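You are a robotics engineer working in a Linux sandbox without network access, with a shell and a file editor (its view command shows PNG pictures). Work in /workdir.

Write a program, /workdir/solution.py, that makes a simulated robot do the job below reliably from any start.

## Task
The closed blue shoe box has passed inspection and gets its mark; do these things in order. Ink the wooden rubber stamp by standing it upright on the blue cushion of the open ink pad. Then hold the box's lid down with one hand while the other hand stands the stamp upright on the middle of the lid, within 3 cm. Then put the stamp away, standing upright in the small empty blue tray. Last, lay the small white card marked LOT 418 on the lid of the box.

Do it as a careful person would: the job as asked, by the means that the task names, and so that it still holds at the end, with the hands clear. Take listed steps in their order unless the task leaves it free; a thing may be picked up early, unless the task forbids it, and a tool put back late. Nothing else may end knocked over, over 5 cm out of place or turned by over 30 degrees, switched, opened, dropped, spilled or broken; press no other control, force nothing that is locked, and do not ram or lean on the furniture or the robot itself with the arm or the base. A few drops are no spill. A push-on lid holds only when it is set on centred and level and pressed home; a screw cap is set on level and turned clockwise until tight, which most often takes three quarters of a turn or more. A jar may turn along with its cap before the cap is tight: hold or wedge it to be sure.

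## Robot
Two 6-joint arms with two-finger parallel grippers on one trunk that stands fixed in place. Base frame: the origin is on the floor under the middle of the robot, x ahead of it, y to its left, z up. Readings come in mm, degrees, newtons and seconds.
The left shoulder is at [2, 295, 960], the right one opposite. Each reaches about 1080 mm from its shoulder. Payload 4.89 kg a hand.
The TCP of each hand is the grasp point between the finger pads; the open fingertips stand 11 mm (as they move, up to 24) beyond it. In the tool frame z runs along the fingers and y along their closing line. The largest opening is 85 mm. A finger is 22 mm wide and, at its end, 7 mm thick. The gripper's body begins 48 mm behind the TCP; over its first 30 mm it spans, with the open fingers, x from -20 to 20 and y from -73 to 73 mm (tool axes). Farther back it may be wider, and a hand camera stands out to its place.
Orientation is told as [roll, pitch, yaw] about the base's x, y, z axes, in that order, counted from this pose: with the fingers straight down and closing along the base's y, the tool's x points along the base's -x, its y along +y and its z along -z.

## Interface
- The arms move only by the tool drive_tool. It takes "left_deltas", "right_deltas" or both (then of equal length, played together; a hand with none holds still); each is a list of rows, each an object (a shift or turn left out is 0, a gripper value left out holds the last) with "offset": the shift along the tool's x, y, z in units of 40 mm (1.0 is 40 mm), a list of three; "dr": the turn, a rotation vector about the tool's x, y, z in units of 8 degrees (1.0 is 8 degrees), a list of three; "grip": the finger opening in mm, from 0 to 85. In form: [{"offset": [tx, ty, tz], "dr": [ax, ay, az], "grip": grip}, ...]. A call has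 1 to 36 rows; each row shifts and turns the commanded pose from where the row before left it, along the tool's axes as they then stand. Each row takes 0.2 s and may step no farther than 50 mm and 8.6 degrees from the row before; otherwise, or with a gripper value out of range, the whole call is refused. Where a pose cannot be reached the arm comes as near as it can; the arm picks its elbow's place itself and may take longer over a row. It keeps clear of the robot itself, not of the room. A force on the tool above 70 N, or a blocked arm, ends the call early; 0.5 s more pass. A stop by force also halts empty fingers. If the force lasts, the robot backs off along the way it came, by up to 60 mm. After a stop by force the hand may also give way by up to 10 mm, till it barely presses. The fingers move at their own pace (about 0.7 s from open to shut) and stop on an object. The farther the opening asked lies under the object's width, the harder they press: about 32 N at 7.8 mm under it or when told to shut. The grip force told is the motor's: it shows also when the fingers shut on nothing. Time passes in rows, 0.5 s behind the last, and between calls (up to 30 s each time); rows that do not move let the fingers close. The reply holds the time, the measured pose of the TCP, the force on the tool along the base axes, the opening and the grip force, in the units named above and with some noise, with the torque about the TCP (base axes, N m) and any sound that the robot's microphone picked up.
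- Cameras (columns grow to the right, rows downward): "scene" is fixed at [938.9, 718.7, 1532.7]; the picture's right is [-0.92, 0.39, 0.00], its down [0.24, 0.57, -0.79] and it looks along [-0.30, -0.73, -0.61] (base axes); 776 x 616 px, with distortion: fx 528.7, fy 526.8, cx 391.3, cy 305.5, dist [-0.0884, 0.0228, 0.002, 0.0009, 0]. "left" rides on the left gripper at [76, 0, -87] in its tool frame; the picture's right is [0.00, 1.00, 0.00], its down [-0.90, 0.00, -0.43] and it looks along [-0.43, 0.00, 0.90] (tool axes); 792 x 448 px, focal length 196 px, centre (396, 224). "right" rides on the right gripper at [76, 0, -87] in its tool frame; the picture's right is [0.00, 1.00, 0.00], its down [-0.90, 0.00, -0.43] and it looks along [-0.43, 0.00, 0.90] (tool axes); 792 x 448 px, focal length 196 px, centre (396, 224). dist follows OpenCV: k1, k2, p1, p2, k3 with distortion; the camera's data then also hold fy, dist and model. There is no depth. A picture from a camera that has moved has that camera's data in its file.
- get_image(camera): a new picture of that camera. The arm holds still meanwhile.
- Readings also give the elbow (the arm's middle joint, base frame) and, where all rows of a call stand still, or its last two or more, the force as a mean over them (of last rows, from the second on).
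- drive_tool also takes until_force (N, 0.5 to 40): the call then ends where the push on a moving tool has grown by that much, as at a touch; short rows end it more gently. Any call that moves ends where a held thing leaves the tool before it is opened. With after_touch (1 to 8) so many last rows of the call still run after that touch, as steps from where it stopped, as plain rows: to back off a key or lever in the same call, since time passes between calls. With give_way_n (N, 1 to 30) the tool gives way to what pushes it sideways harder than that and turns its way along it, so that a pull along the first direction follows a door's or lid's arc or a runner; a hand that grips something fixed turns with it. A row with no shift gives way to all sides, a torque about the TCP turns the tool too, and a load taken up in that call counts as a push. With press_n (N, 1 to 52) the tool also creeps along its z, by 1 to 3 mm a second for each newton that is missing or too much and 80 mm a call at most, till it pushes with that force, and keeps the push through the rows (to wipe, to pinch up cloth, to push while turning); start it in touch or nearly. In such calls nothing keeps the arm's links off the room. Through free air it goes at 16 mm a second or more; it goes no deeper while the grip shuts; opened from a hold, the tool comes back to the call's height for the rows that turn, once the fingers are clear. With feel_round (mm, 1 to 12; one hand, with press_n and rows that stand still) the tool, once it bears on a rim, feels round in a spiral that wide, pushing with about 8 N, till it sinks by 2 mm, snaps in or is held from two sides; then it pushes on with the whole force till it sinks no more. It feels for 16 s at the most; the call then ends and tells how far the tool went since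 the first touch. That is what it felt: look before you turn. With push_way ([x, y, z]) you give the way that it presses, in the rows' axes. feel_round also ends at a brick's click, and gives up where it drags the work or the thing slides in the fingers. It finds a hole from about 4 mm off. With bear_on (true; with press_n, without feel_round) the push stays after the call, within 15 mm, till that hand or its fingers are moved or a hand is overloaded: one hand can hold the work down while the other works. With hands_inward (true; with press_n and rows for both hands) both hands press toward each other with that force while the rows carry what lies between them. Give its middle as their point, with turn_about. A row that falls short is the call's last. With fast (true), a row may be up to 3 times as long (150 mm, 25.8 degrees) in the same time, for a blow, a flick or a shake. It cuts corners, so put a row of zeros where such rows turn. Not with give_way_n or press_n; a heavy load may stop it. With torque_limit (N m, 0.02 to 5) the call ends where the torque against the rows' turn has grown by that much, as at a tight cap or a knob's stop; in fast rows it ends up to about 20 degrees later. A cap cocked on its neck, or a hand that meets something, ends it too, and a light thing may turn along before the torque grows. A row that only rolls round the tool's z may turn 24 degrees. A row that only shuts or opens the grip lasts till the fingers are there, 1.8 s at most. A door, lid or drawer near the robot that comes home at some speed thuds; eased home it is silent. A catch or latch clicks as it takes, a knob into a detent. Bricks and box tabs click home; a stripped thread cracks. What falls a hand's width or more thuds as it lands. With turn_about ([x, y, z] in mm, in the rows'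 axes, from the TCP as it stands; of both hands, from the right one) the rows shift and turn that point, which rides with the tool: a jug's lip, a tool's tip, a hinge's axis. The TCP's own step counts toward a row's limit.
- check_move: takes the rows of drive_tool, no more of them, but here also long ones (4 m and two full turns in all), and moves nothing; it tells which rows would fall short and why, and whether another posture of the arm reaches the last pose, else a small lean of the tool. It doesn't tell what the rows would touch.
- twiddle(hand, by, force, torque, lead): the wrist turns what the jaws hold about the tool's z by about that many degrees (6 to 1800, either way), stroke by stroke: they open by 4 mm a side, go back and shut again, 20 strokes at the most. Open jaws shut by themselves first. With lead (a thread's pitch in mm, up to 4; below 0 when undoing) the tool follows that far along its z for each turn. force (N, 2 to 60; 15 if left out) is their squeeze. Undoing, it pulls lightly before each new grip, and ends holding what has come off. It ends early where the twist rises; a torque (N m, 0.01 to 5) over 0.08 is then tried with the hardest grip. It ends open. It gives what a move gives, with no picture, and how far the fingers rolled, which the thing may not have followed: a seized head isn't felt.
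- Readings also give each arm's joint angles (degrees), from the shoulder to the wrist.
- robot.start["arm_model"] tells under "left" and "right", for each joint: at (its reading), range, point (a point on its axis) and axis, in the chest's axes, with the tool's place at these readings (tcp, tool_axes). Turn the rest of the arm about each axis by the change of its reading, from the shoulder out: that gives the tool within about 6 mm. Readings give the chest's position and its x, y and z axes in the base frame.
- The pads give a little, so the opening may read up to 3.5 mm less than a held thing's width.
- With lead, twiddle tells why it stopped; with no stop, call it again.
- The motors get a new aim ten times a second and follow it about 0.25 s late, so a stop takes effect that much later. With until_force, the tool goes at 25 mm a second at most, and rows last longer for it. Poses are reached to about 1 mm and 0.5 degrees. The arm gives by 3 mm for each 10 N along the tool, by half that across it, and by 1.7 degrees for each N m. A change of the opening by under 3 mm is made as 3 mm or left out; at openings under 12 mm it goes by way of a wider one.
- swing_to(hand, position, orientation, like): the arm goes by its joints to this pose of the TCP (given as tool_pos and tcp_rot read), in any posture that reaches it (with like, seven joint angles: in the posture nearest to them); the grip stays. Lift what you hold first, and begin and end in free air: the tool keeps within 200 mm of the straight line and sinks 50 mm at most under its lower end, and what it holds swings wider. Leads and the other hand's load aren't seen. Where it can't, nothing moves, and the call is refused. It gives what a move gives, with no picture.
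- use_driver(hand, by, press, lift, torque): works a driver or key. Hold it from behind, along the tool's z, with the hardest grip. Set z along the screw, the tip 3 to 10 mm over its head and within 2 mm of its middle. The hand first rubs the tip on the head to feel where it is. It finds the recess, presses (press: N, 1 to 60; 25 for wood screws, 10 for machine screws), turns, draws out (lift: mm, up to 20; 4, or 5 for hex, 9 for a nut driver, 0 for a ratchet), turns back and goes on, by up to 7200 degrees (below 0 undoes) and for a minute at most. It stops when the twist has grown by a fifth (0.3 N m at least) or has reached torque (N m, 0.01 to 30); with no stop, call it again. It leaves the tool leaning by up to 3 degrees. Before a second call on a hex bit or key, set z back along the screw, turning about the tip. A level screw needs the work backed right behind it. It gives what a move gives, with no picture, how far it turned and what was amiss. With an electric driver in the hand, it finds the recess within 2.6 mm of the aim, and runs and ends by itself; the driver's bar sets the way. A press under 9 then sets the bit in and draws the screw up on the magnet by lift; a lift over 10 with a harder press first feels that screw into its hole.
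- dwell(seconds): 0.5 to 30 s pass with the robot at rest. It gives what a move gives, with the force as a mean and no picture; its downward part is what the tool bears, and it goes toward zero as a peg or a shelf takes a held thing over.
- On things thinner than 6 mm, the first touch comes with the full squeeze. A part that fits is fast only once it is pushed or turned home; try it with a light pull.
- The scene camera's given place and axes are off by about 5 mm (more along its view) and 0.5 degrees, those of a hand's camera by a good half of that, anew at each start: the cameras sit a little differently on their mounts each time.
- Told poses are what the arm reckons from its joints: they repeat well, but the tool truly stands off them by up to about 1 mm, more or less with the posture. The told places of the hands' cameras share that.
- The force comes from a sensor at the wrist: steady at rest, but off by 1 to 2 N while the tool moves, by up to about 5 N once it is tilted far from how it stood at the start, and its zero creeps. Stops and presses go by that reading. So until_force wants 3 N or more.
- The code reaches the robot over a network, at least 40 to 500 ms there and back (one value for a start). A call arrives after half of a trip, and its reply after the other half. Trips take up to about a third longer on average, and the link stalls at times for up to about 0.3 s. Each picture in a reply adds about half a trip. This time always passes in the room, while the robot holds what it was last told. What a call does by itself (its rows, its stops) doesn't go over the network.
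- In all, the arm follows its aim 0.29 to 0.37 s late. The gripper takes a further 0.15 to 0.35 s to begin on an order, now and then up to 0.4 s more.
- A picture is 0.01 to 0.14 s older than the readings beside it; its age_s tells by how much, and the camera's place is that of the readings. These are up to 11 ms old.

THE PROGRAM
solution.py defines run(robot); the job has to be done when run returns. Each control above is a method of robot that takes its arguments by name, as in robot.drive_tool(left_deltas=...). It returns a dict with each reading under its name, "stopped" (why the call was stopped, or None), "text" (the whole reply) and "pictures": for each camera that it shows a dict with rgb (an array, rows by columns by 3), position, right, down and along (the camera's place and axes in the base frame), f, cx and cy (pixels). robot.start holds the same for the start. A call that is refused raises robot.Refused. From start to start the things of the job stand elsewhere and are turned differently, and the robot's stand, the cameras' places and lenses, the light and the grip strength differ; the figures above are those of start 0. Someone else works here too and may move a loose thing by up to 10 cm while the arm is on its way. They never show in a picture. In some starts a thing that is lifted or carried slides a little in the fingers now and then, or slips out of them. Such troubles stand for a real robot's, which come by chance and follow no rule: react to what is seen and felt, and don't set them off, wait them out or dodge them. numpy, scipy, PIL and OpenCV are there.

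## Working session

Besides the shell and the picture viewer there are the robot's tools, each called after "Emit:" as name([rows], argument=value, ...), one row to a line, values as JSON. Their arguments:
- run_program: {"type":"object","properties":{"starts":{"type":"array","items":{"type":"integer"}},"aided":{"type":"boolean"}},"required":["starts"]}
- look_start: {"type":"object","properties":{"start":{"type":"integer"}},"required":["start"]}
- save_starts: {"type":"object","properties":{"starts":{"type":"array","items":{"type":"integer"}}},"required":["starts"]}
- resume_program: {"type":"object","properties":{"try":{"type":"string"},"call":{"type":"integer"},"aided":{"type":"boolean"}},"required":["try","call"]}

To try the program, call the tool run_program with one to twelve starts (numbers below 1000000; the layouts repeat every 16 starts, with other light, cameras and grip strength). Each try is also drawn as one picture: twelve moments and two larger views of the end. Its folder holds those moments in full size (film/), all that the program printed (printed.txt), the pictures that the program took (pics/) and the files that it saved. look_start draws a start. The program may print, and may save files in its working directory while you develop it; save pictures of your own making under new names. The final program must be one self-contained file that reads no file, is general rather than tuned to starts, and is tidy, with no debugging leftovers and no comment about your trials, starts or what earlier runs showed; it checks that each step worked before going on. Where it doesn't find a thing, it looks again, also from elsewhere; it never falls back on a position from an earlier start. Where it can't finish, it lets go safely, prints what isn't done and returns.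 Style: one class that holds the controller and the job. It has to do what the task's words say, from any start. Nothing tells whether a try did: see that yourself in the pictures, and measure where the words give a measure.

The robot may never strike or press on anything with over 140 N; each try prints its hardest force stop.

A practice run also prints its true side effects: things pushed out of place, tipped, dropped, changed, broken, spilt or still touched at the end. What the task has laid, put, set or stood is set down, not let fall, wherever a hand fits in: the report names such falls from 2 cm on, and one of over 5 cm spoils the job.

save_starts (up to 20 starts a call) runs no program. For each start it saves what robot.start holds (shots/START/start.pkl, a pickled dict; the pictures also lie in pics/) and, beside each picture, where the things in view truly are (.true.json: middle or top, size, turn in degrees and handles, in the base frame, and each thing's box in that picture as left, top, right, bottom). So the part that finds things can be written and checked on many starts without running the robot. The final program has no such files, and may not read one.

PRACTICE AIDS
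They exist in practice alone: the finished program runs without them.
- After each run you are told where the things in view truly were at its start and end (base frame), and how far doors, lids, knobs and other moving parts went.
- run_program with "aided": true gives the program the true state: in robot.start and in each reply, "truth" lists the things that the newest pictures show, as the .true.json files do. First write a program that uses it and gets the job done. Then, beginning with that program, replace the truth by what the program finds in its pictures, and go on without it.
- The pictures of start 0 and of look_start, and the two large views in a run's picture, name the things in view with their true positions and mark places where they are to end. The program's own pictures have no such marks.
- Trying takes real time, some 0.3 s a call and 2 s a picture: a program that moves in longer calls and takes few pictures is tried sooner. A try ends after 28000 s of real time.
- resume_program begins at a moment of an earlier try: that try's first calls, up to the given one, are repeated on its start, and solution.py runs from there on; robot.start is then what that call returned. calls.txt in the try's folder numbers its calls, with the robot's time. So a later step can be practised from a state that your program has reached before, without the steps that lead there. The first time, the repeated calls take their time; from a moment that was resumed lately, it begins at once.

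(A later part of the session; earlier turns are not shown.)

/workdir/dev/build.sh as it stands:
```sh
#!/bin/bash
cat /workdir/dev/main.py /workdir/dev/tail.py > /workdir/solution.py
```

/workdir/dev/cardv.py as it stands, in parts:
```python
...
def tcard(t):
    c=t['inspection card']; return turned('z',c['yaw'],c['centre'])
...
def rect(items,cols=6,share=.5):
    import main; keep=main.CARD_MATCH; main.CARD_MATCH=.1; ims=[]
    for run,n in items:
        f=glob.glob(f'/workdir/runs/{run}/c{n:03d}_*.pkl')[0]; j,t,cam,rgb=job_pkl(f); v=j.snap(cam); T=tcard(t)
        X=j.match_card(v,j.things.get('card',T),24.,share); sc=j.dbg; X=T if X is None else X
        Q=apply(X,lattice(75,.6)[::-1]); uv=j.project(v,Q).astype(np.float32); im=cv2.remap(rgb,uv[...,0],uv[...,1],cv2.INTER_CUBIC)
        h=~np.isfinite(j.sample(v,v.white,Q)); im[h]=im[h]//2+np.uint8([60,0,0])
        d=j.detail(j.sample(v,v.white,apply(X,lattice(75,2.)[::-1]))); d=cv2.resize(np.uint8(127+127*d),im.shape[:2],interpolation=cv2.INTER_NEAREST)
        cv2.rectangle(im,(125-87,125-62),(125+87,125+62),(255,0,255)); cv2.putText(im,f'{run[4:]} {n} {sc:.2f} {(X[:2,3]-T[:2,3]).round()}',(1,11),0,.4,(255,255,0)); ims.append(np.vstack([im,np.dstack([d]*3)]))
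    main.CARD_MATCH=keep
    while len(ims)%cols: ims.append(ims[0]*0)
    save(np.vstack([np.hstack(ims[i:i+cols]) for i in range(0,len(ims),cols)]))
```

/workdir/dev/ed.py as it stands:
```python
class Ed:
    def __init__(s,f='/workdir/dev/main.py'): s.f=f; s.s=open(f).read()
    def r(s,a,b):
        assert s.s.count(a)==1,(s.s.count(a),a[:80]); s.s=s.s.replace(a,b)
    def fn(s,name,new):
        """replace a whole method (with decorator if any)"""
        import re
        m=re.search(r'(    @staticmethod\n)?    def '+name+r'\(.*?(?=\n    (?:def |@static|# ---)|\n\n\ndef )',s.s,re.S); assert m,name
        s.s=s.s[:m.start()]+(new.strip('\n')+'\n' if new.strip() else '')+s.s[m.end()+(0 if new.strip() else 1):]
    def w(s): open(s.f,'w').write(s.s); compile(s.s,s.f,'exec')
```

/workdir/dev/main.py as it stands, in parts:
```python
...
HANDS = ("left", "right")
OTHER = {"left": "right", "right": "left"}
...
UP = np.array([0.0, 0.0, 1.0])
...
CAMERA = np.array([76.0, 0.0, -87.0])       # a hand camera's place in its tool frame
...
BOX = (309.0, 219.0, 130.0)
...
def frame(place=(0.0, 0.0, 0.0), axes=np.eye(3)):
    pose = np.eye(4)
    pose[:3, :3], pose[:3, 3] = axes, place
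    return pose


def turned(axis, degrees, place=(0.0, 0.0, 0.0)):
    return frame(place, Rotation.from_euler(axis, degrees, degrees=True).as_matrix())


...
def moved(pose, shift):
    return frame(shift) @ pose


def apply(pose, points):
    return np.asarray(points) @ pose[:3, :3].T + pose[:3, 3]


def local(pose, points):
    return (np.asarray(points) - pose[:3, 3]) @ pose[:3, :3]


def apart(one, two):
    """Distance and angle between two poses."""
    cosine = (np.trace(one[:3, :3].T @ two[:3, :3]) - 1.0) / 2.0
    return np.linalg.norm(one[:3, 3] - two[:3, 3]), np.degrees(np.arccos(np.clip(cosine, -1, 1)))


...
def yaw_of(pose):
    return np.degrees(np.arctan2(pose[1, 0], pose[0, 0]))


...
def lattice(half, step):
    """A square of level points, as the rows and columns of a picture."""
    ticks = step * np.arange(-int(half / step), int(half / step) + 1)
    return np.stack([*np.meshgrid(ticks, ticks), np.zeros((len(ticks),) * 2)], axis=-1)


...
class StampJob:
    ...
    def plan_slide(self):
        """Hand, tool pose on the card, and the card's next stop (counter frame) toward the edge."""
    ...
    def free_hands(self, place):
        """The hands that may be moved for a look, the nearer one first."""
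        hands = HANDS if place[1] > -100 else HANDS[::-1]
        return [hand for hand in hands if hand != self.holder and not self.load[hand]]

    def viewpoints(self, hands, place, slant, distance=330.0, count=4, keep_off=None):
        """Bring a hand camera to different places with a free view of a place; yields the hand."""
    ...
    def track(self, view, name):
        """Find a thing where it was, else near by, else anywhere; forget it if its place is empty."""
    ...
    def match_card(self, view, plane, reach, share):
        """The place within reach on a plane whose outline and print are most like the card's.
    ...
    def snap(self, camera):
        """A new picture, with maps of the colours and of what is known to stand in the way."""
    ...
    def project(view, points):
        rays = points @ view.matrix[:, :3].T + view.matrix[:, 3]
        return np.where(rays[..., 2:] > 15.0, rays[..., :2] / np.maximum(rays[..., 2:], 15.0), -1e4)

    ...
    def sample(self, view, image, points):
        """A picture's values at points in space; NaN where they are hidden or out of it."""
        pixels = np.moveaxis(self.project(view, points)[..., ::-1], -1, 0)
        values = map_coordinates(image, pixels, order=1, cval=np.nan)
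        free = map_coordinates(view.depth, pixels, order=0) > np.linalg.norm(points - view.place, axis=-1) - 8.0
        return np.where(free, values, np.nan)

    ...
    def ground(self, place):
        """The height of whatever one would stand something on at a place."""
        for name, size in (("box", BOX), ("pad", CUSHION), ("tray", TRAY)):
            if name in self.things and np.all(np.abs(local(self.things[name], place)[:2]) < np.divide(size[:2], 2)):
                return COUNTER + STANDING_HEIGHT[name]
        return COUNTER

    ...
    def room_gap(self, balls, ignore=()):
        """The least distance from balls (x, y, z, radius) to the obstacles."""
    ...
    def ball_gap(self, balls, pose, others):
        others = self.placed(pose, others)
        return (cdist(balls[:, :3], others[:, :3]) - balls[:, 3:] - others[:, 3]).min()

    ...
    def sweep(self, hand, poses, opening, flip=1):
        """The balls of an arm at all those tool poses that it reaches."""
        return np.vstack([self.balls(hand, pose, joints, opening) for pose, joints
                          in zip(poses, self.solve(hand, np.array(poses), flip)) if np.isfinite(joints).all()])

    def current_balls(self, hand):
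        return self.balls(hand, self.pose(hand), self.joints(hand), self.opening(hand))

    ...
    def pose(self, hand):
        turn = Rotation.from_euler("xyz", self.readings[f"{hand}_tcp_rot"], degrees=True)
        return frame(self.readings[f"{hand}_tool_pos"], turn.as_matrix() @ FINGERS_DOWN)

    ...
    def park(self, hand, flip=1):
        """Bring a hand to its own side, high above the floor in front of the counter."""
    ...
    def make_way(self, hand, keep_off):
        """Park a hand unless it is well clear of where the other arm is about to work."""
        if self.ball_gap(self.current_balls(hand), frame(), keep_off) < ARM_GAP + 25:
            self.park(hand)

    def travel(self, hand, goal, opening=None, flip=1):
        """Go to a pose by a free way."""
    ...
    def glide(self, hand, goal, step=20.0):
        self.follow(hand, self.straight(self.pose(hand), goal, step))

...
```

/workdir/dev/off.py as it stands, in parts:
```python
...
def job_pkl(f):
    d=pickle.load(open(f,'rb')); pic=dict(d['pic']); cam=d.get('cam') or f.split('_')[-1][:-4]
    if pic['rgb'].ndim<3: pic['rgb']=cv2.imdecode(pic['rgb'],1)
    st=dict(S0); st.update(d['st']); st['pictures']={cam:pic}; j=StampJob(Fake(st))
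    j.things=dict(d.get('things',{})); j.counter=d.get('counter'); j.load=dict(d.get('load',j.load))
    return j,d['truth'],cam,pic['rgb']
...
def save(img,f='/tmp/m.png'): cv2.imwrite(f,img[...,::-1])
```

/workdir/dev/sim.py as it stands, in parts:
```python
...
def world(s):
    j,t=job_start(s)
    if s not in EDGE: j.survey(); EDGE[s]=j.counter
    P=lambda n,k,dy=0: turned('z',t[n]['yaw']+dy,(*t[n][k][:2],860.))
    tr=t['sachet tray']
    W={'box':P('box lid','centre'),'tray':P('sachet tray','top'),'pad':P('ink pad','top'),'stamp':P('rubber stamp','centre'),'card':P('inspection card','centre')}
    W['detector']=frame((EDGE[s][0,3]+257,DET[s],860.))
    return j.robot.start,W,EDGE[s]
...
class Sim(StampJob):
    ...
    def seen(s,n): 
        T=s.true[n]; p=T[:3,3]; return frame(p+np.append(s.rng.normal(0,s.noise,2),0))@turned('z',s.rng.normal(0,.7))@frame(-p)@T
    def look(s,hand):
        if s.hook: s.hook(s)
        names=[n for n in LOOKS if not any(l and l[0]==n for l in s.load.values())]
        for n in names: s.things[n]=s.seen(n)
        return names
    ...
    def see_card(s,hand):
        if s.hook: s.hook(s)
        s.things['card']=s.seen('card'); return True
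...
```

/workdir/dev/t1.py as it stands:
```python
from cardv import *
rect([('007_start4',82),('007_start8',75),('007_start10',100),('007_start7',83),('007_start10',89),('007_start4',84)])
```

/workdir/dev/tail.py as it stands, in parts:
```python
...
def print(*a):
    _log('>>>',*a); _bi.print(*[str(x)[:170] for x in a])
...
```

View /tmp/m.png

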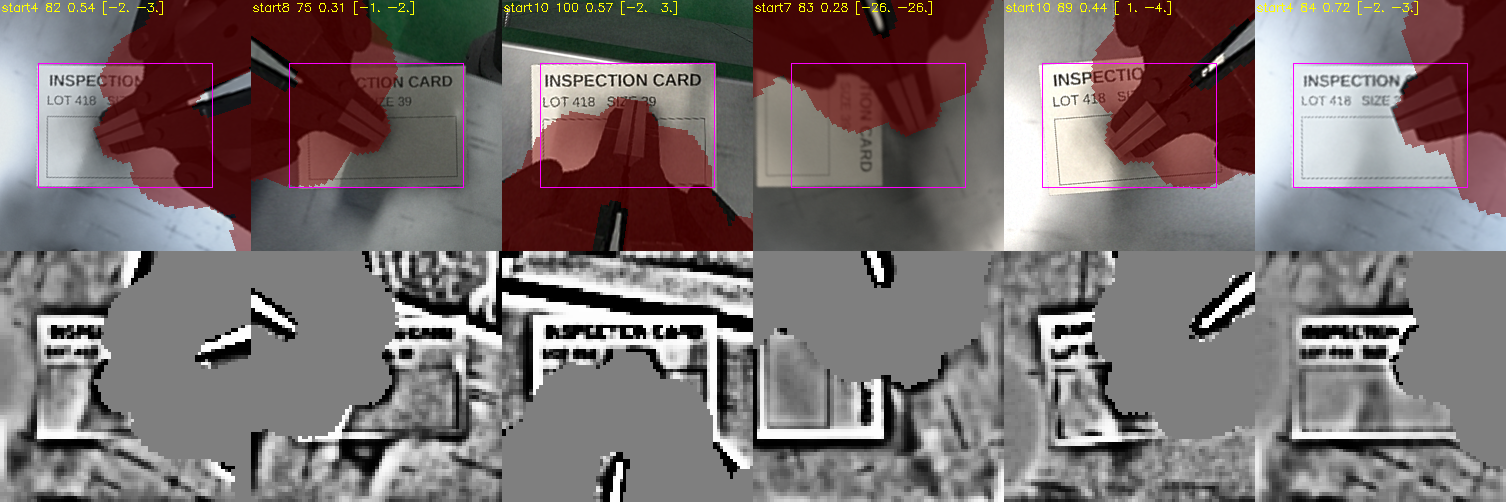

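```bash
cd /workdir/dev; grep -n "def hand_balls" -A12 main.py; python3 - <<'E'
import json,glob
names=set()
for f in glob.glob('/workdir/shots/*/pics/*.true.json')+glob.glob('/workdir/shots/*/*.true.json'):
    d=json.load(open(f)); L=d if isinstance(d,list) else d.get('things',d)
    for t in L: names.add(t['name'])
print(names)
E
cat > trackeval.py <<'E'
from cardv import *
import main
from multiprocessing import Pool
main.CARD_MATCH=0.05
def one(f):
    d=pickle.load(open(f,'rb'))
    if 'inspection card' not in d['truth'] or 'card' not in d['things'] or d['cam']=='scene': return
    j,t,cam,rgb=job_pkl(f); c=t['inspection card']; T=tcard(t); v=j.snap(cam); dist=np.linalg.norm(T[:3,3]-v.place)
    if dist>480 or np.linalg.norm(T[:3,3]-j.things['card'][:3,3])>25: return
    vis=np.isfinite(j.sample(v,v.white,apply(T,lattice(36,6)*(1.4,1,1)))).mean()
    def run(P):
        X=j.match_card(v,P,24.,SH)
        if X is None: return 0,0
        ok=np.linalg.norm((X[:3,3]-T[:3,3])[:2])<10 and abs((yaw_of(X)-c['yaw']+90)%180-90)<8
        return (j.dbg,0) if ok else (0,j.dbg)
    good,bad=run(j.things['card'])
    for a in range(0,360,90): bad=max(bad,run(moved(j.things['card'],apply(turned('z',a+20),(55,0,0))))[1])
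    return f[14:-4],round(vis,2),round(dist),round(good,2),round(bad,2)
SH=float(sys.argv[1])
if __name__=='__main__':
    fs=sorted(sum([glob.glob(f'/workdir/runs/{a}*/c*.pkl') for a in sys.argv[2:]],[]))
    fs=[f for f in fs if not (('007_start4' in f and int(f.split('/c')[-1][:3])>96) or ('007_start8' in f and int(f.split('/c')[-1][:3])>90))]
    with Pool(2) as p: R=[r for r in p.map(one,fs) if r]
    V=[r for r in R if r[1]>.2]
    print(len(R),len(V),'true pct',np.percentile([r[3] for r in V],[0,5,10,25,50,75]).round(2),'false pct',np.percentile([r[4] for r in R],[50,75,90,95,100]).round(2))
    print('low true:',[r[:4] for r in sorted(V,key=lambda r:r[3])[:14]])
    print('false:',[(r[0],r[1],r[4]) for r in sorted(R,key=lambda r:-r[4])[:8]])
E
time ./py trackeval.py 0.5 005 006 007
```

```text
1173:    def hand_balls(self, pose, opening):
1174-        """Balls that wrap the gripper and its camera."""
1175-        tip, half = TIP - 13.0 * (opening / 85.0) ** 2, opening / 2.0
1176-        finger = np.array([(6, half + 3, tip - 5, 5.5), (5, half + 5, tip - 15, 7.5), (5, half + 8, tip - 27, 9),
1177-                           (8, half + 20, tip - 39, 12), (10, 0.65 * half + 19, -38 - 0.1 * half, 12),
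1178-                           (10, 0.3 * half + 16, -57, 13), (6, 42 + 0.55 * half, -43 - 0.3 * half, 12),
1179-                           (6, 52 + 0.2 * half, -65 - 0.5 * half, 13)])
1180-        body = [(0, -22, -78, 28), (0, 22, -78, 28), (0, 0, -115, 42), (0, 0, -155, 42), (82, -10, -98, 20),
1181-                (82, 10, -98, 20), (55, 0, -116, 14), (-44, -10, -98, 27), (-44, 10, -98, 27)]
1182-        return self.placed(pose, np.vstack([finger * (x, y, 1, 1) for x, y in product((1, -1), (1, -1))] + [body]))
1183-
1184-    def balls(self, hand, pose, joints, opening, loaded=True):
1185-        parts = [self.hand_balls(pose, opening), self.links(hand, joints)[1]]
{'box lid', 'sachet tray', 'shoe box', 'rubber stamp', 'ink pad', 'inspection card'}
107 105 true pct [0.31 0.52 0.59 0.66 0.73 0.82] false pct [0.45 0.5  0.55 0.57 0.65]
low true: [('007_start8/c075_right', np.float64(0.57), 133, np.float32(0.31)), ('007_start8/c081_right', np.float64(0.58), 133, np.float32(0.33)), ('007_start8/c087_right', np.float64(0.57), 133, np.float32(0.36)), ('007_start10/c089_left', np.float64(0.43), 141, np.float32(0.44)), ('007_start4/c094_left', np.float64(0.44), 139, np.float32(0.47)), ('007_start4/c088_left', np.float64(0.44), 139, np.float32(0.51)), ('007_start4/c082_left', np.float64(0.43), 141, np.float32(0.54)), ('007_start10/c100_left', np.float64(0.44), 140, np.float32(0.57)), ('006_start5/c114_left', np.float64(1.0), 326, np.float32(0.59)), ('006_start5/c127_left', np.float64(1.0), 327, np.float32(0.59)), ('007_start10/c091_left', np.float64(0.71), 183, np.float32(0.59)), ('007_start10/c123_left', np.float64(0.95), 331, np.float32(0.59)), ('007_start10/c135_left', np.float64(0.93), 330, np.float32(0.59)), ('007_start10/c147_left', np.float64(0.92), 331, np.float32(0.59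))]
false: [('007_start3/c085_right', np.float64(0.94), np.float32(0.65)), ('006_start5/c088_right', np.float64(0.98), np.float32(0.64)), ('007_start4/c096_left', np.float64(0.73), np.float32(0.59)), ('007_start4/c077_left', np.float64(1.0), np.float32(0.58)), ('005_start0/c076_right', np.float64(1.0), np.float32(0.57)), ('007_start6/c101_left', np.float64(0.78), np.float32(0.57)), ('005_start0/c082_left', np.float64(0.87), np.float32(0.56)), ('007_start4/c090_left', np.float64(0.73), np.float32(0.56))]
real	0m57.386s
user	1m40.823s
sys	0m1.037s
```

```bash
cd /workdir/dev; cat > e1.py <<'E'
from ed import Ed
e=Ed()
e.r("""        body = [(0, -22, -78, 28), (0, 22, -78, 28), (0, 0, -115, 42), (0, 0, -155, 42), (82, -10, -98, 20),
                (82, 10, -98, 20), (55, 0, -116, 14), (-44, -10, -98, 27), (-44, 10, -98, 27)]""",
"""        body = [(0, 0, -42, 16), (0, -22, -78, 28), (0, 22, -78, 28), (0, 0, -115, 42), (0, 0, -155, 42),
                (82, -10, -98, 20), (82, 10, -98, 20), (55, 0, -116, 14), (-44, -10, -98, 27), (-44, 10, -98, 27)]""")
e.r("np.linalg.norm(points - view.place, axis=-1) - 8.0","np.linalg.norm(points - view.place, axis=-1)")
e.r("view.depth = np.minimum(view.arms, view.box + 20.0)","view.depth = np.minimum(view.arms, view.box + 28.0)")
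e.w()
E
./py e1.py; ./py t1.py;  time ./py trackeval.py 0.5 005 006 007
```

```text
107 105 true pct [0.32 0.54 0.59 0.66 0.73 0.82] false pct [0.45 0.5  0.55 0.57 0.65]
low true: [('007_start8/c075_right', np.float64(0.55), 133, np.float32(0.32)), ('007_start8/c081_right', np.float64(0.57), 133, np.float32(0.34)), ('007_start8/c087_right', np.float64(0.56), 133, np.float32(0.38)), ('007_start10/c089_left', np.float64(0.39), 141, np.float32(0.47)), ('007_start4/c094_left', np.float64(0.43), 139, np.float32(0.49)), ('007_start4/c088_left', np.float64(0.42), 139, np.float32(0.53)), ('007_start4/c082_left', np.float64(0.4), 141, np.float32(0.56)), ('007_start10/c100_left', np.float64(0.43), 140, np.float32(0.57)), ('006_start5/c114_left', np.float64(1.0), 326, np.float32(0.59)), ('006_start5/c127_left', np.float64(1.0), 327, np.float32(0.59)), ('007_start10/c091_left', np.float64(0.71), 183, np.float32(0.59)), ('007_start10/c123_left', np.float64(0.95), 331, np.float32(0.59)), ('007_start10/c135_left', np.float64(0.93), 330, np.float32(0.59)), ('007_start10/c147_left', np.float64(0.92), 331, np.float32(0.59))]
false: [('007_start3/c085_right', np.float64(0.94), np.float32(0.65)), ('006_start5/c088_right', np.float64(0.98), np.float32(0.64)), ('007_start4/c096_left', np.float64(0.73), np.float32(0.59)), ('007_start4/c077_left', np.float64(1.0), np.float32(0.58)), ('005_start0/c076_right', np.float64(1.0), np.float32(0.57)), ('007_start6/c101_left', np.float64(0.78), np.float32(0.57)), ('005_start0/c082_left', np.float64(0.87), np.float32(0.56)), ('007_start4/c090_left', np.float64(0.73), np.float32(0.56))]
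real	1m1.485s
user	1m47.764s
sys	0m0.892s
```

View /tmp/m.png

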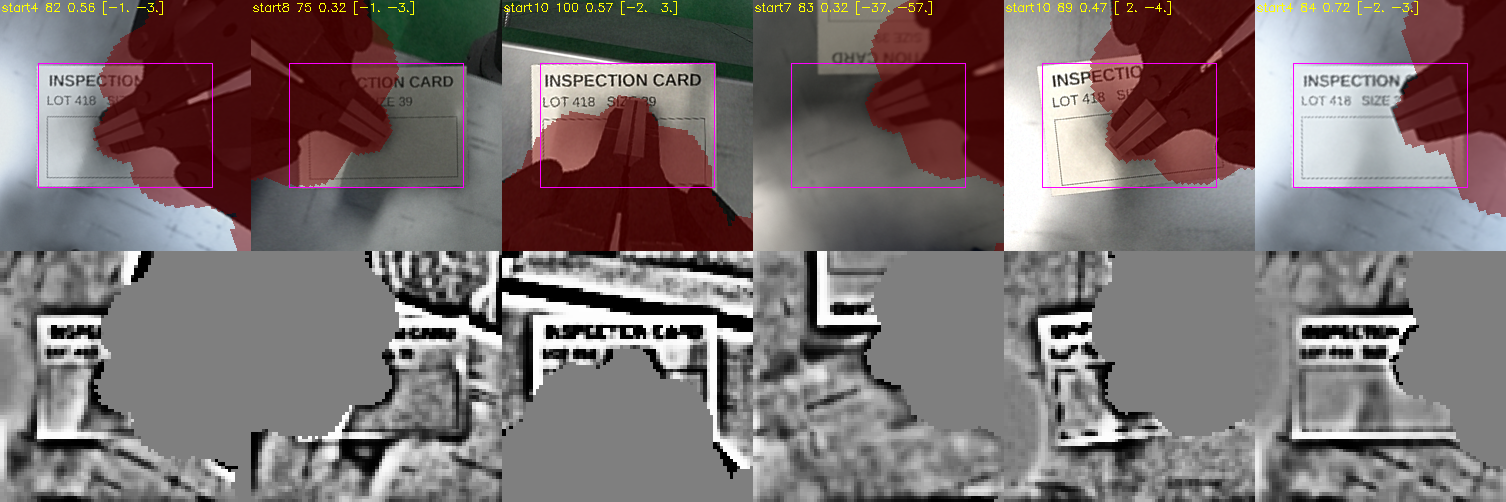

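```bash
cd /workdir/dev; cat > e1.py <<'E'
from ed import Ed
e=Ed()
e.r("likely = cv2.blur(paper, (25, 25))[half:-half, half:-half] > 0.6 * share - 0.15","likely = cv2.blur(paper - 0.45 * known, (25, 25))[half:-half, half:-half] > -0.01")
e.r("face = np.full(fine.shape[:2], -0.35)","face = np.full(fine.shape[:2], OUTC)")
e.r("TRIES = 8\n","TRIES = 8\nOUTC = -0.35\n")
e.w()
E
./py e1.py; cat > trackeval.py <<'E'
from cardv import *
import main
from multiprocessing import Pool
main.CARD_MATCH=0.05
def one(f):
    d=pickle.load(open(f,'rb'))
    if 'inspection card' not in d['truth'] or 'card' not in d['things'] or d['cam']=='scene': return
    j,t,cam,rgb=job_pkl(f); c=t['inspection card']; T=tcard(t); v=j.snap(cam); dist=np.linalg.norm(T[:3,3]-v.place)
    if dist>480 or np.linalg.norm(T[:3,3]-j.things['card'][:3,3])>25: return
    vis=np.isfinite(j.sample(v,v.white,apply(T,lattice(36,6)*(1.4,1,1)))).mean()
    def run(P,r):
        X=j.match_card(v,P,r,SH)
        if X is None: return 0,0
        ok=np.linalg.norm((X[:3,3]-T[:3,3])[:2])<10 and abs((yaw_of(X)-c['yaw']+90)%180-90)<5
        return (float(j.dbg),0) if ok else (0,float(j.dbg))
    out=[]
    for oc in OC:
        main.OUTC=oc
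        good,bad=run(j.things['card'],110.)
        far=max(run(moved(j.things['card'],apply(turned('z',a),(200,0,0))),110.)[1] for a in(0,90,270))
        out.append((round(good,2),round(bad,2),round(far,2)))
    return f[14:-4],round(float(vis),2),round(dist),out
SH=float(sys.argv[1]); OC=eval(sys.argv[2])
if __name__=='__main__':
    fs=sorted(sum([glob.glob(f'/workdir/runs/{a}*/c*.pkl') for a in sys.argv[3:]],[]))
    fs=[f for f in fs if not (('007_start4' in f and int(f.split('/c')[-1][:3])>96) or ('007_start8' in f and int(f.split('/c')[-1][:3])>90))]
    with Pool(2) as p: R=[r for r in p.map(one,fs) if r]
    pickle.dump(R,open('/tmp/track.pkl','wb'))
    V=[r for r in R if r[1]>.2]
    for k,oc in enumerate(OC):
        print('OC',oc,len(R),len(V),'true pct',np.percentile([r[3][k][0] for r in V],[0,5,10,25,50,75]).round(2),'far pct',np.percentile([r[3][k][2] for r in R],[50,75,90,95,100]).round(2))
        print(' low true:',[(*r[:3],r[3][k][:2]) for r in sorted(V,key=lambda r:r[3][k][0])[:10]])
        print(' false:',[(r[0],r[1],r[3][k]) for r in sorted(R,key=lambda r:-max(r[3][k][1:]))[:5]])
E
time ./py trackeval.py 0.5 "(-.35,-.12,-.04,0.)" 005 006 007
```

```text
OC -0.35 107 105 true pct [0.   0.   0.59 0.66 0.73 0.82] far pct [0.52 0.57 0.59 0.61 0.68]
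 low true: [('007_start10/c089_left', 0.39, 141, (0, 0.31)), ('007_start4/c082_left', 0.4, 141, (0, 0.4)), ('007_start4/c088_left', 0.42, 139, (0, 0.4)), ('007_start4/c094_left', 0.43, 139, (0, 0.39)), ('007_start8/c075_right', 0.55, 133, (0, 0.47)), ('007_start8/c081_right', 0.57, 133, (0, 0.46)), ('007_start8/c087_right', 0.56, 133, (0, 0.46)), ('007_start10/c100_left', 0.43, 140, (0.57, 0)), ('006_start5/c114_left', 1.0, 326, (0.59, 0)), ('006_start5/c127_left', 1.0, 327, (0.59, 0))]
 false: [('007_start2/c111_right', 1.0, (0.75, 0, 0.68)), ('006_start5/c103_right', 0.72, (0.87, 0, 0.64)), ('006_start5/c088_right', 0.98, (0.93, 0, 0.63)), ('007_start6/c077_left', 1.0, (0.92, 0, 0.63)), ('007_start10/c106_left', 0.6, (0.62, 0, 0.62))]
OC -0.12 107 105 true pct [0.   0.48 0.59 0.66 0.7  0.74] far pct [0.51 0.57 0.59 0.61 0.79]
 low true: [('007_start4/c088_left', 0.42, 139, (0, 0.44)), ('007_start4/c094_left', 0.43, 139, (0, 0.44)), ('007_start8/c075_right', 0.55, 133, (0.39, 0)), ('007_start8/c081_right', 0.57, 133, (0.42, 0)), ('007_start8/c087_right', 0.56, 133, (0.44, 0)), ('007_start10/c089_left', 0.39, 141, (0.46, 0)), ('007_start4/c082_left', 0.4, 141, (0.54, 0)), ('007_start9/c086_left', 0.52, 137, (0.56, 0)), ('007_start2/c084_left', 0.46, 140, (0.58, 0)), ('007_start9/c082_left', 0.57, 134, (0.58, 0))]
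 false: [('006_start5/c100_right', 1.0, (0.78, 0, 0.79)), ('005_start0/c079_right', 0.71, (0.79, 0, 0.69)), ('006_start5/c098_left', 1.0, (0.81, 0, 0.64)), ('006_start5/c103_right', 0.72, (0.76, 0, 0.64)), ('006_start1/c096_right', 0.93, (0.74, 0, 0.62))]
OC -0.04 107 105 true pct [0.   0.   0.   0.   0.58 0.61] far pct [0.56 0.62 0.64 0.67 0.73]
 low true: [('005_start0/c093_left', 0.86, 174, (0, 0.58)), ('005_start0/c104_left', 0.9, 172, (0, 0.59)), ('005_start0/c112_left', 1.0, 329, (0, 0.62)), ('006_start1/c092_right', 0.69, 328, (0, 0.57)), ('006_start1/c096_right', 0.93, 318, (0, 0.58)), ('006_start5/c088_right', 0.98, 330, (0, 0.66)), ('007_start10/c084_left', 1.0, 338, (0, 0.67)), ('007_start10/c089_left', 0.39, 141, (0, 0.67)), ('007_start10/c091_left', 0.71, 183, (0, 0.62)), ('007_start10/c110_left', 0.91, 176, (0, 0.65))]
 false: [('005_start0/c079_right', 0.71, (0.5, 0, 0.73)), ('005_start0/c104_left', 0.9, (0, 0.59, 0.73)), ('007_start7/c078_right', 1.0, (0, 0.62, 0.7)), ('006_start5/c083_left', 1.0, (0.62, 0, 0.68)), ('006_start5/c098_left', 1.0, (0.62, 0, 0.68))]
OC 0.0 107 105 true pct [0.  0.  0.  0.  0.  0.5] far pct [0.55 0.63 0.65 0.67 0.73]
 low true: [('005_start0/c076_right', 1.0, 328, (0, 0.58)), ('005_start0/c079_right', 0.71, 328, (0, 0.45)), ('005_start0/c082_left', 0.87, 174, (0, 0.48)), ('005_start0/c090_right', 0.78, 329, (0, 0.42)), ('005_start0/c093_left', 0.86, 174, (0, 0.55)), ('005_start0/c098_right', 1.0, 323, (0, 0.59)), ('005_start0/c101_right', 0.82, 323, (0, 0.46)), ('005_start0/c104_left', 0.9, 172, (0, 0.61)), ('005_start0/c112_left', 1.0, 329, (0, 0.6)), ('006_start1/c084_left', 1.0, 333, (0, 0.56))]
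 false: [('005_start0/c079_right', 0.71, (0, 0.45, 0.73)), ('005_start0/c104_left', 0.9, (0, 0.61, 0.73)), ('007_start7/c078_right', 1.0, (0, 0.64, 0.72)), ('007_start4/c094_left', 0.43, (0, 0.5, 0.7)), ('006_start5/c098_left', 1.0, (0, 0.61, 0.69))]
real	2m45.634s
user	4m49.478s
sys	0m0.952s
```

```bash
cd /workdir/dev; cat > e1.py <<'E'
from ed import Ed
e=Ed()
e.r("likely = cv2.blur(paper - 0.45 * known, (25, 25))[half:-half, half:-half] > -0.01","likely = cv2.blur(paper, (25, 25))[half:-half, half:-half] >= share - 0.5")
e.w()
E
./py e1.py; sed -i 's/V=\[r for r in R if r\[1\]>.2\]/V=[r for r in R if r[1]>.6]/' trackeval.py; time ./py trackeval.py 0.75 "(-.35,-.2,-.12)" 005 006 007
```

```text
OC -0.35 107 81 true pct [0.57 0.59 0.6  0.68 0.76 0.84] far pct [0.46 0.48 0.54 0.58 0.63]
 low true: [('007_start10/c091_left', 0.71, 183, (0.57, 0)), ('006_start5/c114_left', 1.0, 326, (0.59, 0)), ('006_start5/c127_left', 1.0, 327, (0.59, 0)), ('007_start10/c123_left', 0.95, 331, (0.59, 0)), ('007_start10/c135_left', 0.93, 330, (0.59, 0)), ('007_start10/c147_left', 0.92, 331, (0.59, 0)), ('007_start10/c159_left', 0.93, 332, (0.59, 0)), ('007_start10/c171_left', 0.92, 331, (0.6, 0)), ('007_start3/c078_right', 0.63, 128, (0.6, 0)), ('007_start9/c101_left', 0.96, 326, (0.61, 0))]
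 false: [('006_start5/c088_right', 0.98, (0.93, 0, 0.63)), ('007_start6/c077_left', 1.0, (0.92, 0, 0.63)), ('006_start1/c096_right', 0.93, (0.87, 0, 0.61)), ('006_start5/c083_left', 1.0, (0.89, 0, 0.61)), ('006_start5/c098_left', 1.0, (0.89, 0, 0.6))]
OC -0.2 107 81 true pct [0.59 0.62 0.63 0.69 0.74 0.8 ] far pct [0.47 0.5  0.55 0.6  0.86]
 low true: [('007_start10/c091_left', 0.71, 183, (0.59, 0)), ('006_start5/c127_left', 1.0, 327, (0.61, 0)), ('006_start5/c114_left', 1.0, 326, (0.62, 0)), ('007_start10/c123_left', 0.95, 331, (0.62, 0)), ('007_start10/c135_left', 0.93, 330, (0.62, 0)), ('007_start10/c147_left', 0.92, 331, (0.62, 0)), ('007_start10/c159_left', 0.93, 332, (0.62, 0)), ('007_start3/c078_right', 0.63, 128, (0.62, 0)), ('007_start10/c171_left', 0.92, 331, (0.63, 0)), ('005_start0/c090_right', 0.78, 329, (0.64, 0))]
 false: [('006_start5/c100_right', 1.0, (0.84, 0, 0.86)), ('006_start1/c096_right', 0.93, (0.82, 0, 0.62)), ('006_start5/c088_right', 0.98, (0.89, 0, 0.62)), ('007_start6/c077_left', 1.0, (0.89, 0, 0.62)), ('005_start0/c079_right', 0.71, (0.76, 0, 0.61))]
OC -0.12 107 81 true pct [0.56 0.63 0.63 0.68 0.71 0.75] far pct [0.5  0.55 0.58 0.6  0.79]
 low true: [('005_start0/c090_right', 0.78, 329, (0.56, 0)), ('007_start10/c091_left', 0.71, 183, (0.6, 0)), ('005_start0/c101_right', 0.82, 323, (0.61, 0)), ('007_start3/c078_right', 0.63, 128, (0.62, 0)), ('006_start1/c092_right', 0.69, 328, (0.63, 0)), ('006_start5/c114_left', 1.0, 326, (0.63, 0)), ('006_start5/c127_left', 1.0, 327, (0.63, 0)), ('007_start10/c123_left', 0.95, 331, (0.63, 0)), ('007_start10/c135_left', 0.93, 330, (0.63, 0)), ('007_start10/c186_right', 1.0, 241, (0.63, 0))]
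 false: [('006_start5/c100_right', 1.0, (0.78, 0, 0.79)), ('005_start0/c079_right', 0.71, (0.65, 0, 0.65)), ('006_start5/c098_left', 1.0, (0.81, 0, 0.64)), ('006_start1/c096_right', 0.93, (0.74, 0, 0.62)), ('007_start7/c078_right', 1.0, (0.78, 0, 0.61))]
real	1m55.701s
user	3m22.634s
sys	0m0.930s
```

```bash
cd /workdir/dev; cat sim.py
```

```text
"""Kinematic stand-in: perception = truth + noise; tests planning only."""
from off import *
import main, io, contextlib
class Refused(Exception): pass
class Robot:
    Refused=Refused
    def __init__(s,st): s.start=st; s.job=None; s.calls=0; s.rows=0; s.mingap=(1e9,''); s.press={}
    def set(s,h,T,flip,op=None):
        j=s.job; q=j.solve(h,T,flip)
        if not np.isfinite(q).all(): raise AssertionError(f'UNREACHABLE {h} {T[:3,3].round()}')
        r={h+'_tool_pos':T[:3,3].tolist(),h+'_tcp_rot':Rotation.from_matrix(T[:3,:3]@FINGERS_DOWN).as_euler('xyz',degrees=True).tolist(),h+'_joint angles':np.insert(q,2,0).tolist()}
        j.readings.update(r)
    def drive_tool(s,left_deltas=None,right_deltas=None,until_force=None,press_n=None,bear_on=False,**k):
        j=s.job; h='left' if left_deltas else 'right'; rows=left_deltas or right_deltas; s.calls+=1; s.rows+=len(rows); stop=None
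        assert len(rows)<=36
        j.readings[h+'_wrist_force']=[0,0,8.*bear_on]
        for r in rows:
            o=np.array(r.get('offset',(0,0,0)))*40.; d=np.array(r.get('dr',(0,0,0)))*8.
            assert np.linalg.norm(o)<=50 and np.linalg.norm(d)<=8.6,('ROW',o,d)
            T0=j.pose(h); T=T0@frame(o,Rotation.from_rotvec(d,degrees=True).as_matrix())
            s.set(h,T,j.flip(h))
            if 'grip' in r: j.fingers(h,r['grip'])
            if press_n and not bear_on and not j.held[h] and j.touching_card(T0): j.true['card']=moved(j.true['card'],(T[:3,3]-T0[:3,3])*(1,1,0))
            if j.held[h]: j.true[j.held[h][0]]=T@j.held[h][1]
            if until_force and j.contact(h): stop='as much as was asked'; break
            g=j.ball_gap(j.current_balls('left'),frame(),j.current_balls('right'))
            if g<s.mingap[0]: s.mingap=(round(g),'arms')
        return {'stopped':stop}
    def dwell(s,seconds): return {'stopped':None}
    def swing_to(s,hand,position,orientation,like):
        s.calls+=1; s.set(hand,frame(position,Rotation.from_euler('xyz',orientation,degrees=True).as_matrix()@FINGERS_DOWN),1 if like[5]>0 else -1); return {'stopped':None}
EDGE={}
def world(s):
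    j,t=job_start(s)
    if s not in EDGE: j.survey(); EDGE[s]=j.counter
    P=lambda n,k,dy=0: turned('z',t[n]['yaw']+dy,(*t[n][k][:2],860.))
    tr=t['sachet tray']
    W={'box':P('box lid','centre'),'tray':P('sachet tray','top'),'pad':P('ink pad','top'),'stamp':P('rubber stamp','centre'),'card':P('inspection card','centre')}
    W['detector']=frame((EDGE[s][0,3]+257,DET[s],860.))
    return j.robot.start,W,EDGE[s]
DET=json.load(open('/workdir/dev/det.json'))
class Sim(StampJob):
    def __init__(s,st,W,edge,rng,noise=2.):
        r=Robot(st); super().__init__(r); r.job=s; s.true=dict(W); s.counter=edge; s.rng=rng; s.noise=noise; s.held=dict.fromkeys(HANDS); s.events=[]; s.hook=None
    def seen(s,n): 
        T=s.true[n]; p=T[:3,3]; return frame(p+np.append(s.rng.normal(0,s.noise,2),0))@turned('z',s.rng.normal(0,.7))@frame(-p)@T
    def look(s,hand):
        if s.hook: s.hook(s)
        names=[n for n in LOOKS if not any(l and l[0]==n for l in s.load.values())]
        for n in names: s.things[n]=s.seen(n)
        return names
    def snap(s,c): return None
    def find_card(s,hands=None,keep_off=None):
        p=s.true['card'][:3,3]
        if p[2]<900 and not (hands and np.linalg.norm(s.pose(hands[0])[:3,3]-p)<330):
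            if next(s.viewpoints(hands or s.free_hands(p),p,(30,58),keep_off=keep_off),None) is None: raise RuntimeError('no view of the card')
        s.things['card']=s.seen('card')
    def sees_held_card(s,hand,watcher): return bool(s.held[hand])
    def see_card(s,hand):
        if s.hook: s.hook(s)
        s.things['card']=s.seen('card'); return True
    def true_ground(s,p):
        keep=s.things; s.things=s.true; g=s.ground(p); s.things=keep; return g
    def fingers(s,h,g):
        T=s.pose(h); op=g
        if g>5 and s.held[h]:
            n=s.held[h][0]; s.held[h]=None; X=s.true[n]; z=s.true_ground(X[:3,3]); s.true[n]=turned('z',yaw_of(X),(*X[:2,3],z)); s.events.append(f'{h[0]}:{n[0]}@{z-860:.0f}')
        elif g==0:
            if np.linalg.norm(apply(s.true['stamp'],KNOB)-T[:3,3])<25: s.held[h]='stamp',np.linalg.inv(T)@s.true['stamp']; op=30.6
            elif s.flip(h)<0 and np.linalg.norm(s.true['card'][:3,3]-T[:3,3])<90: s.held[h]='card',np.linalg.inv(T)@s.true['card']; op=.3
        s.readings[h+'_opening']=op
    def touching_card(s,T): return np.linalg.norm(apply(T,TIP*UP)-s.true['card'][:3,3])<35
    def contact(s,h):
        T=s.pose(h)
        if s.held[h] and s.held[h][0]=='stamp': p=s.true['stamp'][:3,3]; return p[2]<=s.true_ground(p)+1
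        if s.flip(h)<0: return not s.held[h] and local(s.counter,apply(T,TIP*UP))[0]>0
        p=apply(T,[(-11,0,TIP),(11,0,TIP)]); p=p[p[:,2].argmin()]; return p[2]<=s.true_ground(p)+1
def go(s,W=None,seed=0,hook=None,verbose=False):
    st,W0,edge=world(s); j=Sim(st,W or W0,edge,np.random.default_rng(seed)); j.hook=hook; buf=io.StringIO(); t0=time.time()
    with contextlib.redirect_stdout(buf):
        try: j.run()
        except AssertionError as e: print('ASSERT',e)
    L=buf.getvalue().strip().split('\n'); bad=[l for l in L if not l.startswith('done')]
    ok=sum(l.startswith('done') for l in L)==4 and not any('ASSERT' in l for l in L)
    u=[]; [u.append(b) for b in bad if b not in u]
    return ok,f"{'OK  ' if ok else 'FAIL'} {s} {j.robot.calls}c {j.robot.rows}r gap{j.robot.mingap[0]} {time.time()-t0:.0f}s {' '.join(j.events)} {len(bad)} "+' | '.join(b[:90] for b in u[:3]),j
if __name__=='__main__':
    from multiprocessing import Pool
    def f(s): return go(s,seed=s)[1]
    with Pool(2) as p:
        for r in p.imap(f,[int(a) for a in sys.argv[1:]] or range(16)): print(r,flush=True)
```

```bash
cd /workdir/dev; cat > t2.py <<'E'
from cardv import *
import main
R=pickle.load(open('/tmp/track.pkl','rb')); main.CARD_MATCH=.05; ims=[]
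for r in sorted(R,key=lambda r:-r[3][0][2])[:12]:
    f='/workdir/runs/'+r[0]+'.pkl'; j,t,cam,rgb=job_pkl(f); v=j.snap(cam); best=(0,None); T=tcard(t)
    for a in(0,90,270):
        X=j.match_card(v,moved(j.things['card'],apply(turned('z',a),(200,0,0))),110.,.75)
        if X is not None and j.dbg>best[0] and np.linalg.norm(X[:2,3]-T[:2,3])>10: best=(j.dbg,X)
    sc,X=best
    Q=apply(X,lattice(75,.6)[::-1]); uv=j.project(v,Q).astype(np.float32); im=cv2.remap(rgb,uv[...,0],uv[...,1],cv2.INTER_CUBIC)
    h=~np.isfinite(j.sample(v,v.white,Q)); im[h]=im[h]//2+np.uint8([60,0,0])
    cv2.rectangle(im,(125-87,125-62),(125+87,125+62),(255,0,255)); cv2.putText(im,f'{r[0][4:]} {sc:.2f}',(1,11),0,.4,(255,255,0)); cv2.putText(im,f'{(X[:2,3]-T[:2,3]).round()}',(1,24),0,.4,(255,255,0)); ims.append(im)
save(np.vstack([np.hstack(ims[i:i+6]) for i in (0,6)]))
E
./py t2.py
```

```text
(no output)
```

View /tmp/m.png

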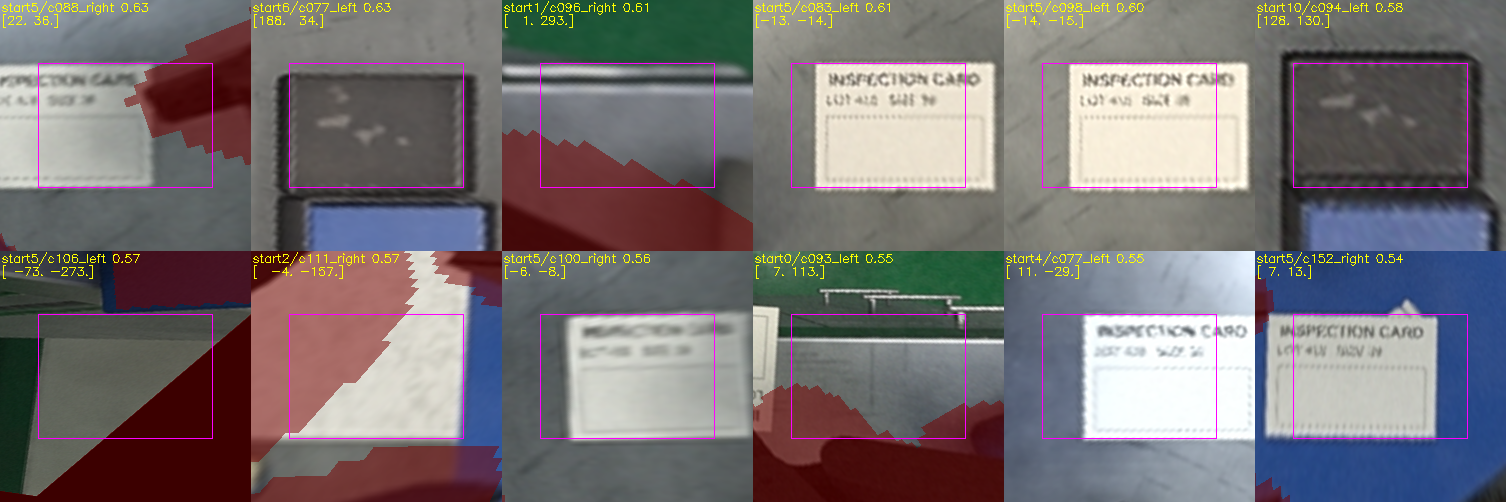

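```bash
cd /workdir/dev; cat > e1.py <<'E'
from ed import Ed
e=Ed()
e.r("face = np.full(fine.shape[:2], OUTC)","face = np.full(fine.shape[:2], -0.25)")
e.r("OUTC = -0.35\n","")
e.fn('search_card','''
    def search_card(self, view):
        """The card near its last place, else anywhere on the counter or the lid, else half hidden."""
        last = self.things.get("card")
        lid = self.things["box"] @ frame(BOX[2] * UP) if "box" in self.things else None
        for plane, reach, share in ((last, 110.0, 0.75), (self.counter @ frame((230, 50, 0)), 480.0, 0.95),
                                    (lid, 170.0, 0.95), (last, 24.0, 0.5)):
            card = None if plane is None else self.match_card(view, plane, reach, share)
            if card is not None and local(self.counter, card[:3, 3])[0] > -10 and (
                    abs(self.ground(card[:3, 3]) - card[2, 3]) < 2):
                return card
        return None
''')
e.r('''        card = self.match_card(view, self.things["card"], 24.0, 0.5) if "card" in self.things else None
        if card is None:
            card = self.search_card(view)
        if card is None:''','''        card = self.search_card(view)
        if card is None:''')
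e.fn('find_card','''
    def find_card(self):
        """Find the card, looking from a slant that keeps the counter's glare off it."""
        if any(self.see_card(hand) for hand in HANDS):
            return
        if "card" not in self.things:
            hint = self.search_card(self.snap("scene"))
            if hint is not None:
                self.things["card"] = hint
        places = [apply(self.counter, (depth, along, 0)) for depth, along in product((80, 280), (50, 300, -200))]
        for place in [self.things["card"][:3, 3]] if "card" in self.things else places:
            if any(self.see_card(hand) for hand in self.viewpoints(self.free_hands(place), place, CARD_SLANT)):
                return
        self.things.pop("card", None)
        raise RuntimeError("the card is not seen")

    def watch_card(self, hand, keep_off):
        """See the card at a hand's fingers with the other hand's camera, from wherever that takes."""
        watcher = [OTHER[hand]]
        places = self.viewpoints(watcher, self.things["card"][:3, 3], CARD_SLANT, keep_off=keep_off)
        return any(self.see_card(camera) for camera in chain(watcher, places))
''')
e.r("MARGINAL = 1000.0 ","CARD_SLANT = (30, 58)                       # lines of sight to the card, from the vertical\nMARGINAL = 1000.0 ")
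e.r('''        self.make_way(OTHER[hand], self.sweep(hand, way, 0.0))
        self.travel(hand, way[-1], 0.0)
''','''        keep_off = self.sweep(hand, way + [moved(way[1], 50 * UP)], 0.0)
        self.make_way(OTHER[hand], keep_off)
        self.travel(hand, way[-1], 0.0)
''')
e.r('''            if not self.see_card(hand):
                break
''','''            if not (self.watch_card(hand, keep_off) or self.see_card(hand)):
                break
''')
e.r('''        self.find_card([watcher], keep_off)
        card, tool =''','''        if not self.watch_card(hand, keep_off):
            raise RuntimeError("the card is not seen at the edge")
        card, tool =''')
e.r('''        if not self.see_card(watcher) or apart(card''','''        if not self.watch_card(hand, keep_off) or apart(card''')
e.w()
E
./py e1.py; python3 - <<'E'
s=open('/workdir/dev/sim.py').read()
a=s.index("    def find_card(s"); b=s.index("    def sees_held_card")
s=s[:a]+s[b:]
s=s.replace("""        s.things['card']=s.seen('card'); return True
""","""        c=apply(s.pose(hand),CAMERA); p=s.true['card'][:3,3]; d=np.linalg.norm(p-c); r=(p-c)/d; rt=r@s.pose(hand)[:3,:3]
        if rt@(-.43,0,.9)<.7 or c[2]<p[2]+60: return False
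        s.things['card']=s.seen('card')
        if d<170: s.events.append('OWN'); return True
        sight=np.column_stack([p-np.linspace(70,d,8)[:,None]*r,np.full(8,10.)])
        return d<480 and s.ball_gap(sight,frame(),s.current_balls(OTHER[hand]))>0 and s.room_gap(sight,('counter',))>0
    def search_card(s,v): return s.seen('card')
""")
open('/workdir/dev/sim.py','w').write(s)
E
time ./py sim.py
```

```text
OK   0 91c 747r gap41 4s l:s@14 l:s@130 l:s@3 r:c@130 1 laying the card on the lid: the card is not between the fingers
OK   1 80c 719r gap32 5s l:s@14 l:s@130 l:s@3 r:c@130 0 
OK   2 83c 722r gap35 6s l:s@14 l:s@130 l:s@3 r:c@130 1 putting the stamp away: the stamp is not where it was seen
OK   3 86c 751r gap43 3s r:s@14 r:s@130 r:s@3 r:c@130 1 putting the stamp away: the stamp is not where it was seen
OK   4 90c 839r gap28 7s l:s@14 r:s@130 l:s@3 r:c@130 1 putting the stamp away: the stamp is not where it was seen
OK   5 95c 834r gap33 7s l:s@14 l:s@130 l:s@3 OWN r:c@130 1 inking the stamp: the stamp is not where it was seen
OK   6 86c 772r gap48 5s l:s@14 r:s@130 l:s@3 OWN r:c@130 0 
OK   7 95c 789r gap61 8s l:s@14 r:s@130 l:s@3 r:c@130 3 putting the stamp away: the stamp is not where it was seen
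OK   8 82c 676r gap40 5s l:s@14 l:s@130 l:s@3 r:c@130 1 inking the stamp: the stamp is not where it was seen
OK   9 82c 758r gap42 4s l:s@14 r:s@130 r:s@3 r:c@130 0 
OK   10 81c 737r gap38 4s l:s@14 l:s@130 l:s@3 OWN r:c@130 0 
OK   11 81c 684r gap32 6s l:s@14 l:s@130 l:s@3 r:c@130 0 
OK   12 83c 810r gap45 5s l:s@14 r:s@130 r:s@3 r:c@130 0 
OK   13 80c 711r gap48 4s l:s@14 l:s@130 l:s@3 r:c@130 0 
OK   14 83c 700r gap63 5s l:s@14 l:s@130 l:s@3 r:c@130 1 inking the stamp: the stamp is not where it was seen
OK   15 83c 757r gap34 5s l:s@14 l:s@130 l:s@3 r:c@130 0 
real	0m45.415s
user	1m26.442s
sys	0m0.242s
```

```bash
cd /workdir/dev; cat > t3.py <<'E'
from sim import *
for s in (5,6,10):
    def hook(j): pass
    st,W,edge=world(s); print(s,W['card'][:2,3].round(),W['box'][:2,3].round(),edge[0,3].round())
    j=Sim(st,W,edge,np.random.default_rng(0),noise=.3); j.look('left'); j.park('left'); j.park('right'); j.things['card']=W['card']
    h,tool,goal=j.plan_slide(); print(h,goal.round(),Rotation.from_matrix(tool[:3,:3]).as_euler('ZYZ',degrees=True).round())
    way=[tool,moved(tool,apply(j.counter,goal)-W['card'][:3,3]),moved(tool,50*UP)]; ko=j.sweep(h,way+[moved(way[1],50*UP)],0.)
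    j.travel(h,way[-1],0.); j.glide(h,tool)
    for d in (260,330,400,450):
        out=[]
        for sl in((30,58),(25,65)):
            out.append([apply(j.pose(w),CAMERA).round().tolist() for w in j.viewpoints([OTHER[h]],W['card'][:3,3],sl,d,keep_off=ko)])
        print(' ',d,out)
E
./py t3.py
```

```text
5 [748. -23.] [ 750. -327.] 625.0
left [ 13. -23.   0.] [-30. 180.   0.]
  260 [[], []]
  330 [[], []]
  400 [[[473.0, -182.0, 1102.0], [589.0, -298.0, 1102.0], [818.0, -285.0, 1154.0]], [[818.0, -285.0, 1154.0], [473.0, -182.0, 1102.0], [589.0, -298.0, 1102.0]]]
  450 [[[418.0, -23.0, 1165.0], [438.0, -202.0, 1132.0], [827.0, -318.0, 1190.0]], [[418.0, -23.0, 1165.0], [827.0, -318.0, 1190.0], [438.0, -202.0, 1132.0]]]
6 [730.  59.] [ 722. -229.] 581.0
left [21. 59.  0.] [-15. 180.   0.]
  260 [[], []]
  330 [[[599.0, -168.0, 1060.0]], [[599.0, -168.0, 1060.0]]]
  400 [[[505.0, -166.0, 1102.0], [648.0, -248.0, 1102.0]], [[571.0, -216.0, 1102.0], [422.0, -119.0, 1043.0]]]
  450 [[[420.0, -120.0, 1132.0], [551.0, -251.0, 1132.0]], [[514.0, -157.0, 1190.0], [384.0, -141.0, 1066.0]]]
10 [787.  33.] [ 875. -250.] 627.0
left [13. 34.  0.] [-15. 180.   0.]
  260 [[], []]
  330 [[[656.0, -194.0, 1060.0]], [[656.0, -194.0, 1060.0]]]
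  400 [[[562.0, -192.0, 1102.0], [705.0, -274.0, 1102.0]], [[628.0, -242.0, 1102.0], [479.0, -145.0, 1043.0], [577.0, -88.0, 1178.0]]]
  450 [[[477.0, -146.0, 1132.0], [608.0, -277.0, 1132.0]], [[571.0, -183.0, 1190.0], [441.0, -167.0, 1066.0], [694.0, -313.0, 1132.0]]]<sys>:0: UserWarning: Gimbal lock detected. Setting third angle to zero since it is not possible to uniquely determine all angles.
```

```bash
cd /workdir/dev; cat > e1.py <<'E'
from ed import Ed
e=Ed()
e.fn('watch_card','''
    def watch_card(self, hand, keep_off):
        """See the card at a hand's fingers with the other hand's camera, from wherever that takes."""
        watcher, place = [OTHER[hand]], self.things["card"][:3, 3]
        places = (self.viewpoints(watcher, place, CARD_SLANT, distance, 2, keep_off) for distance in (330.0, 410.0))
        return any(self.see_card(camera) for camera in chain(watcher, *places))
''')
e.w()
E
./py e1.py; ./py sim.py 5 6 10; ./build.sh
```

```text
OK   5 96c 839r gap33 6s l:s@14 l:s@130 l:s@3 r:c@130 1 inking the stamp: the stamp is not where it was seen
OK   6 84c 759r gap51 4s l:s@14 r:s@130 l:s@3 r:c@130 0 
OK   10 86c 777r gap52 4s l:s@14 l:s@130 l:s@3 r:c@130 0 
```

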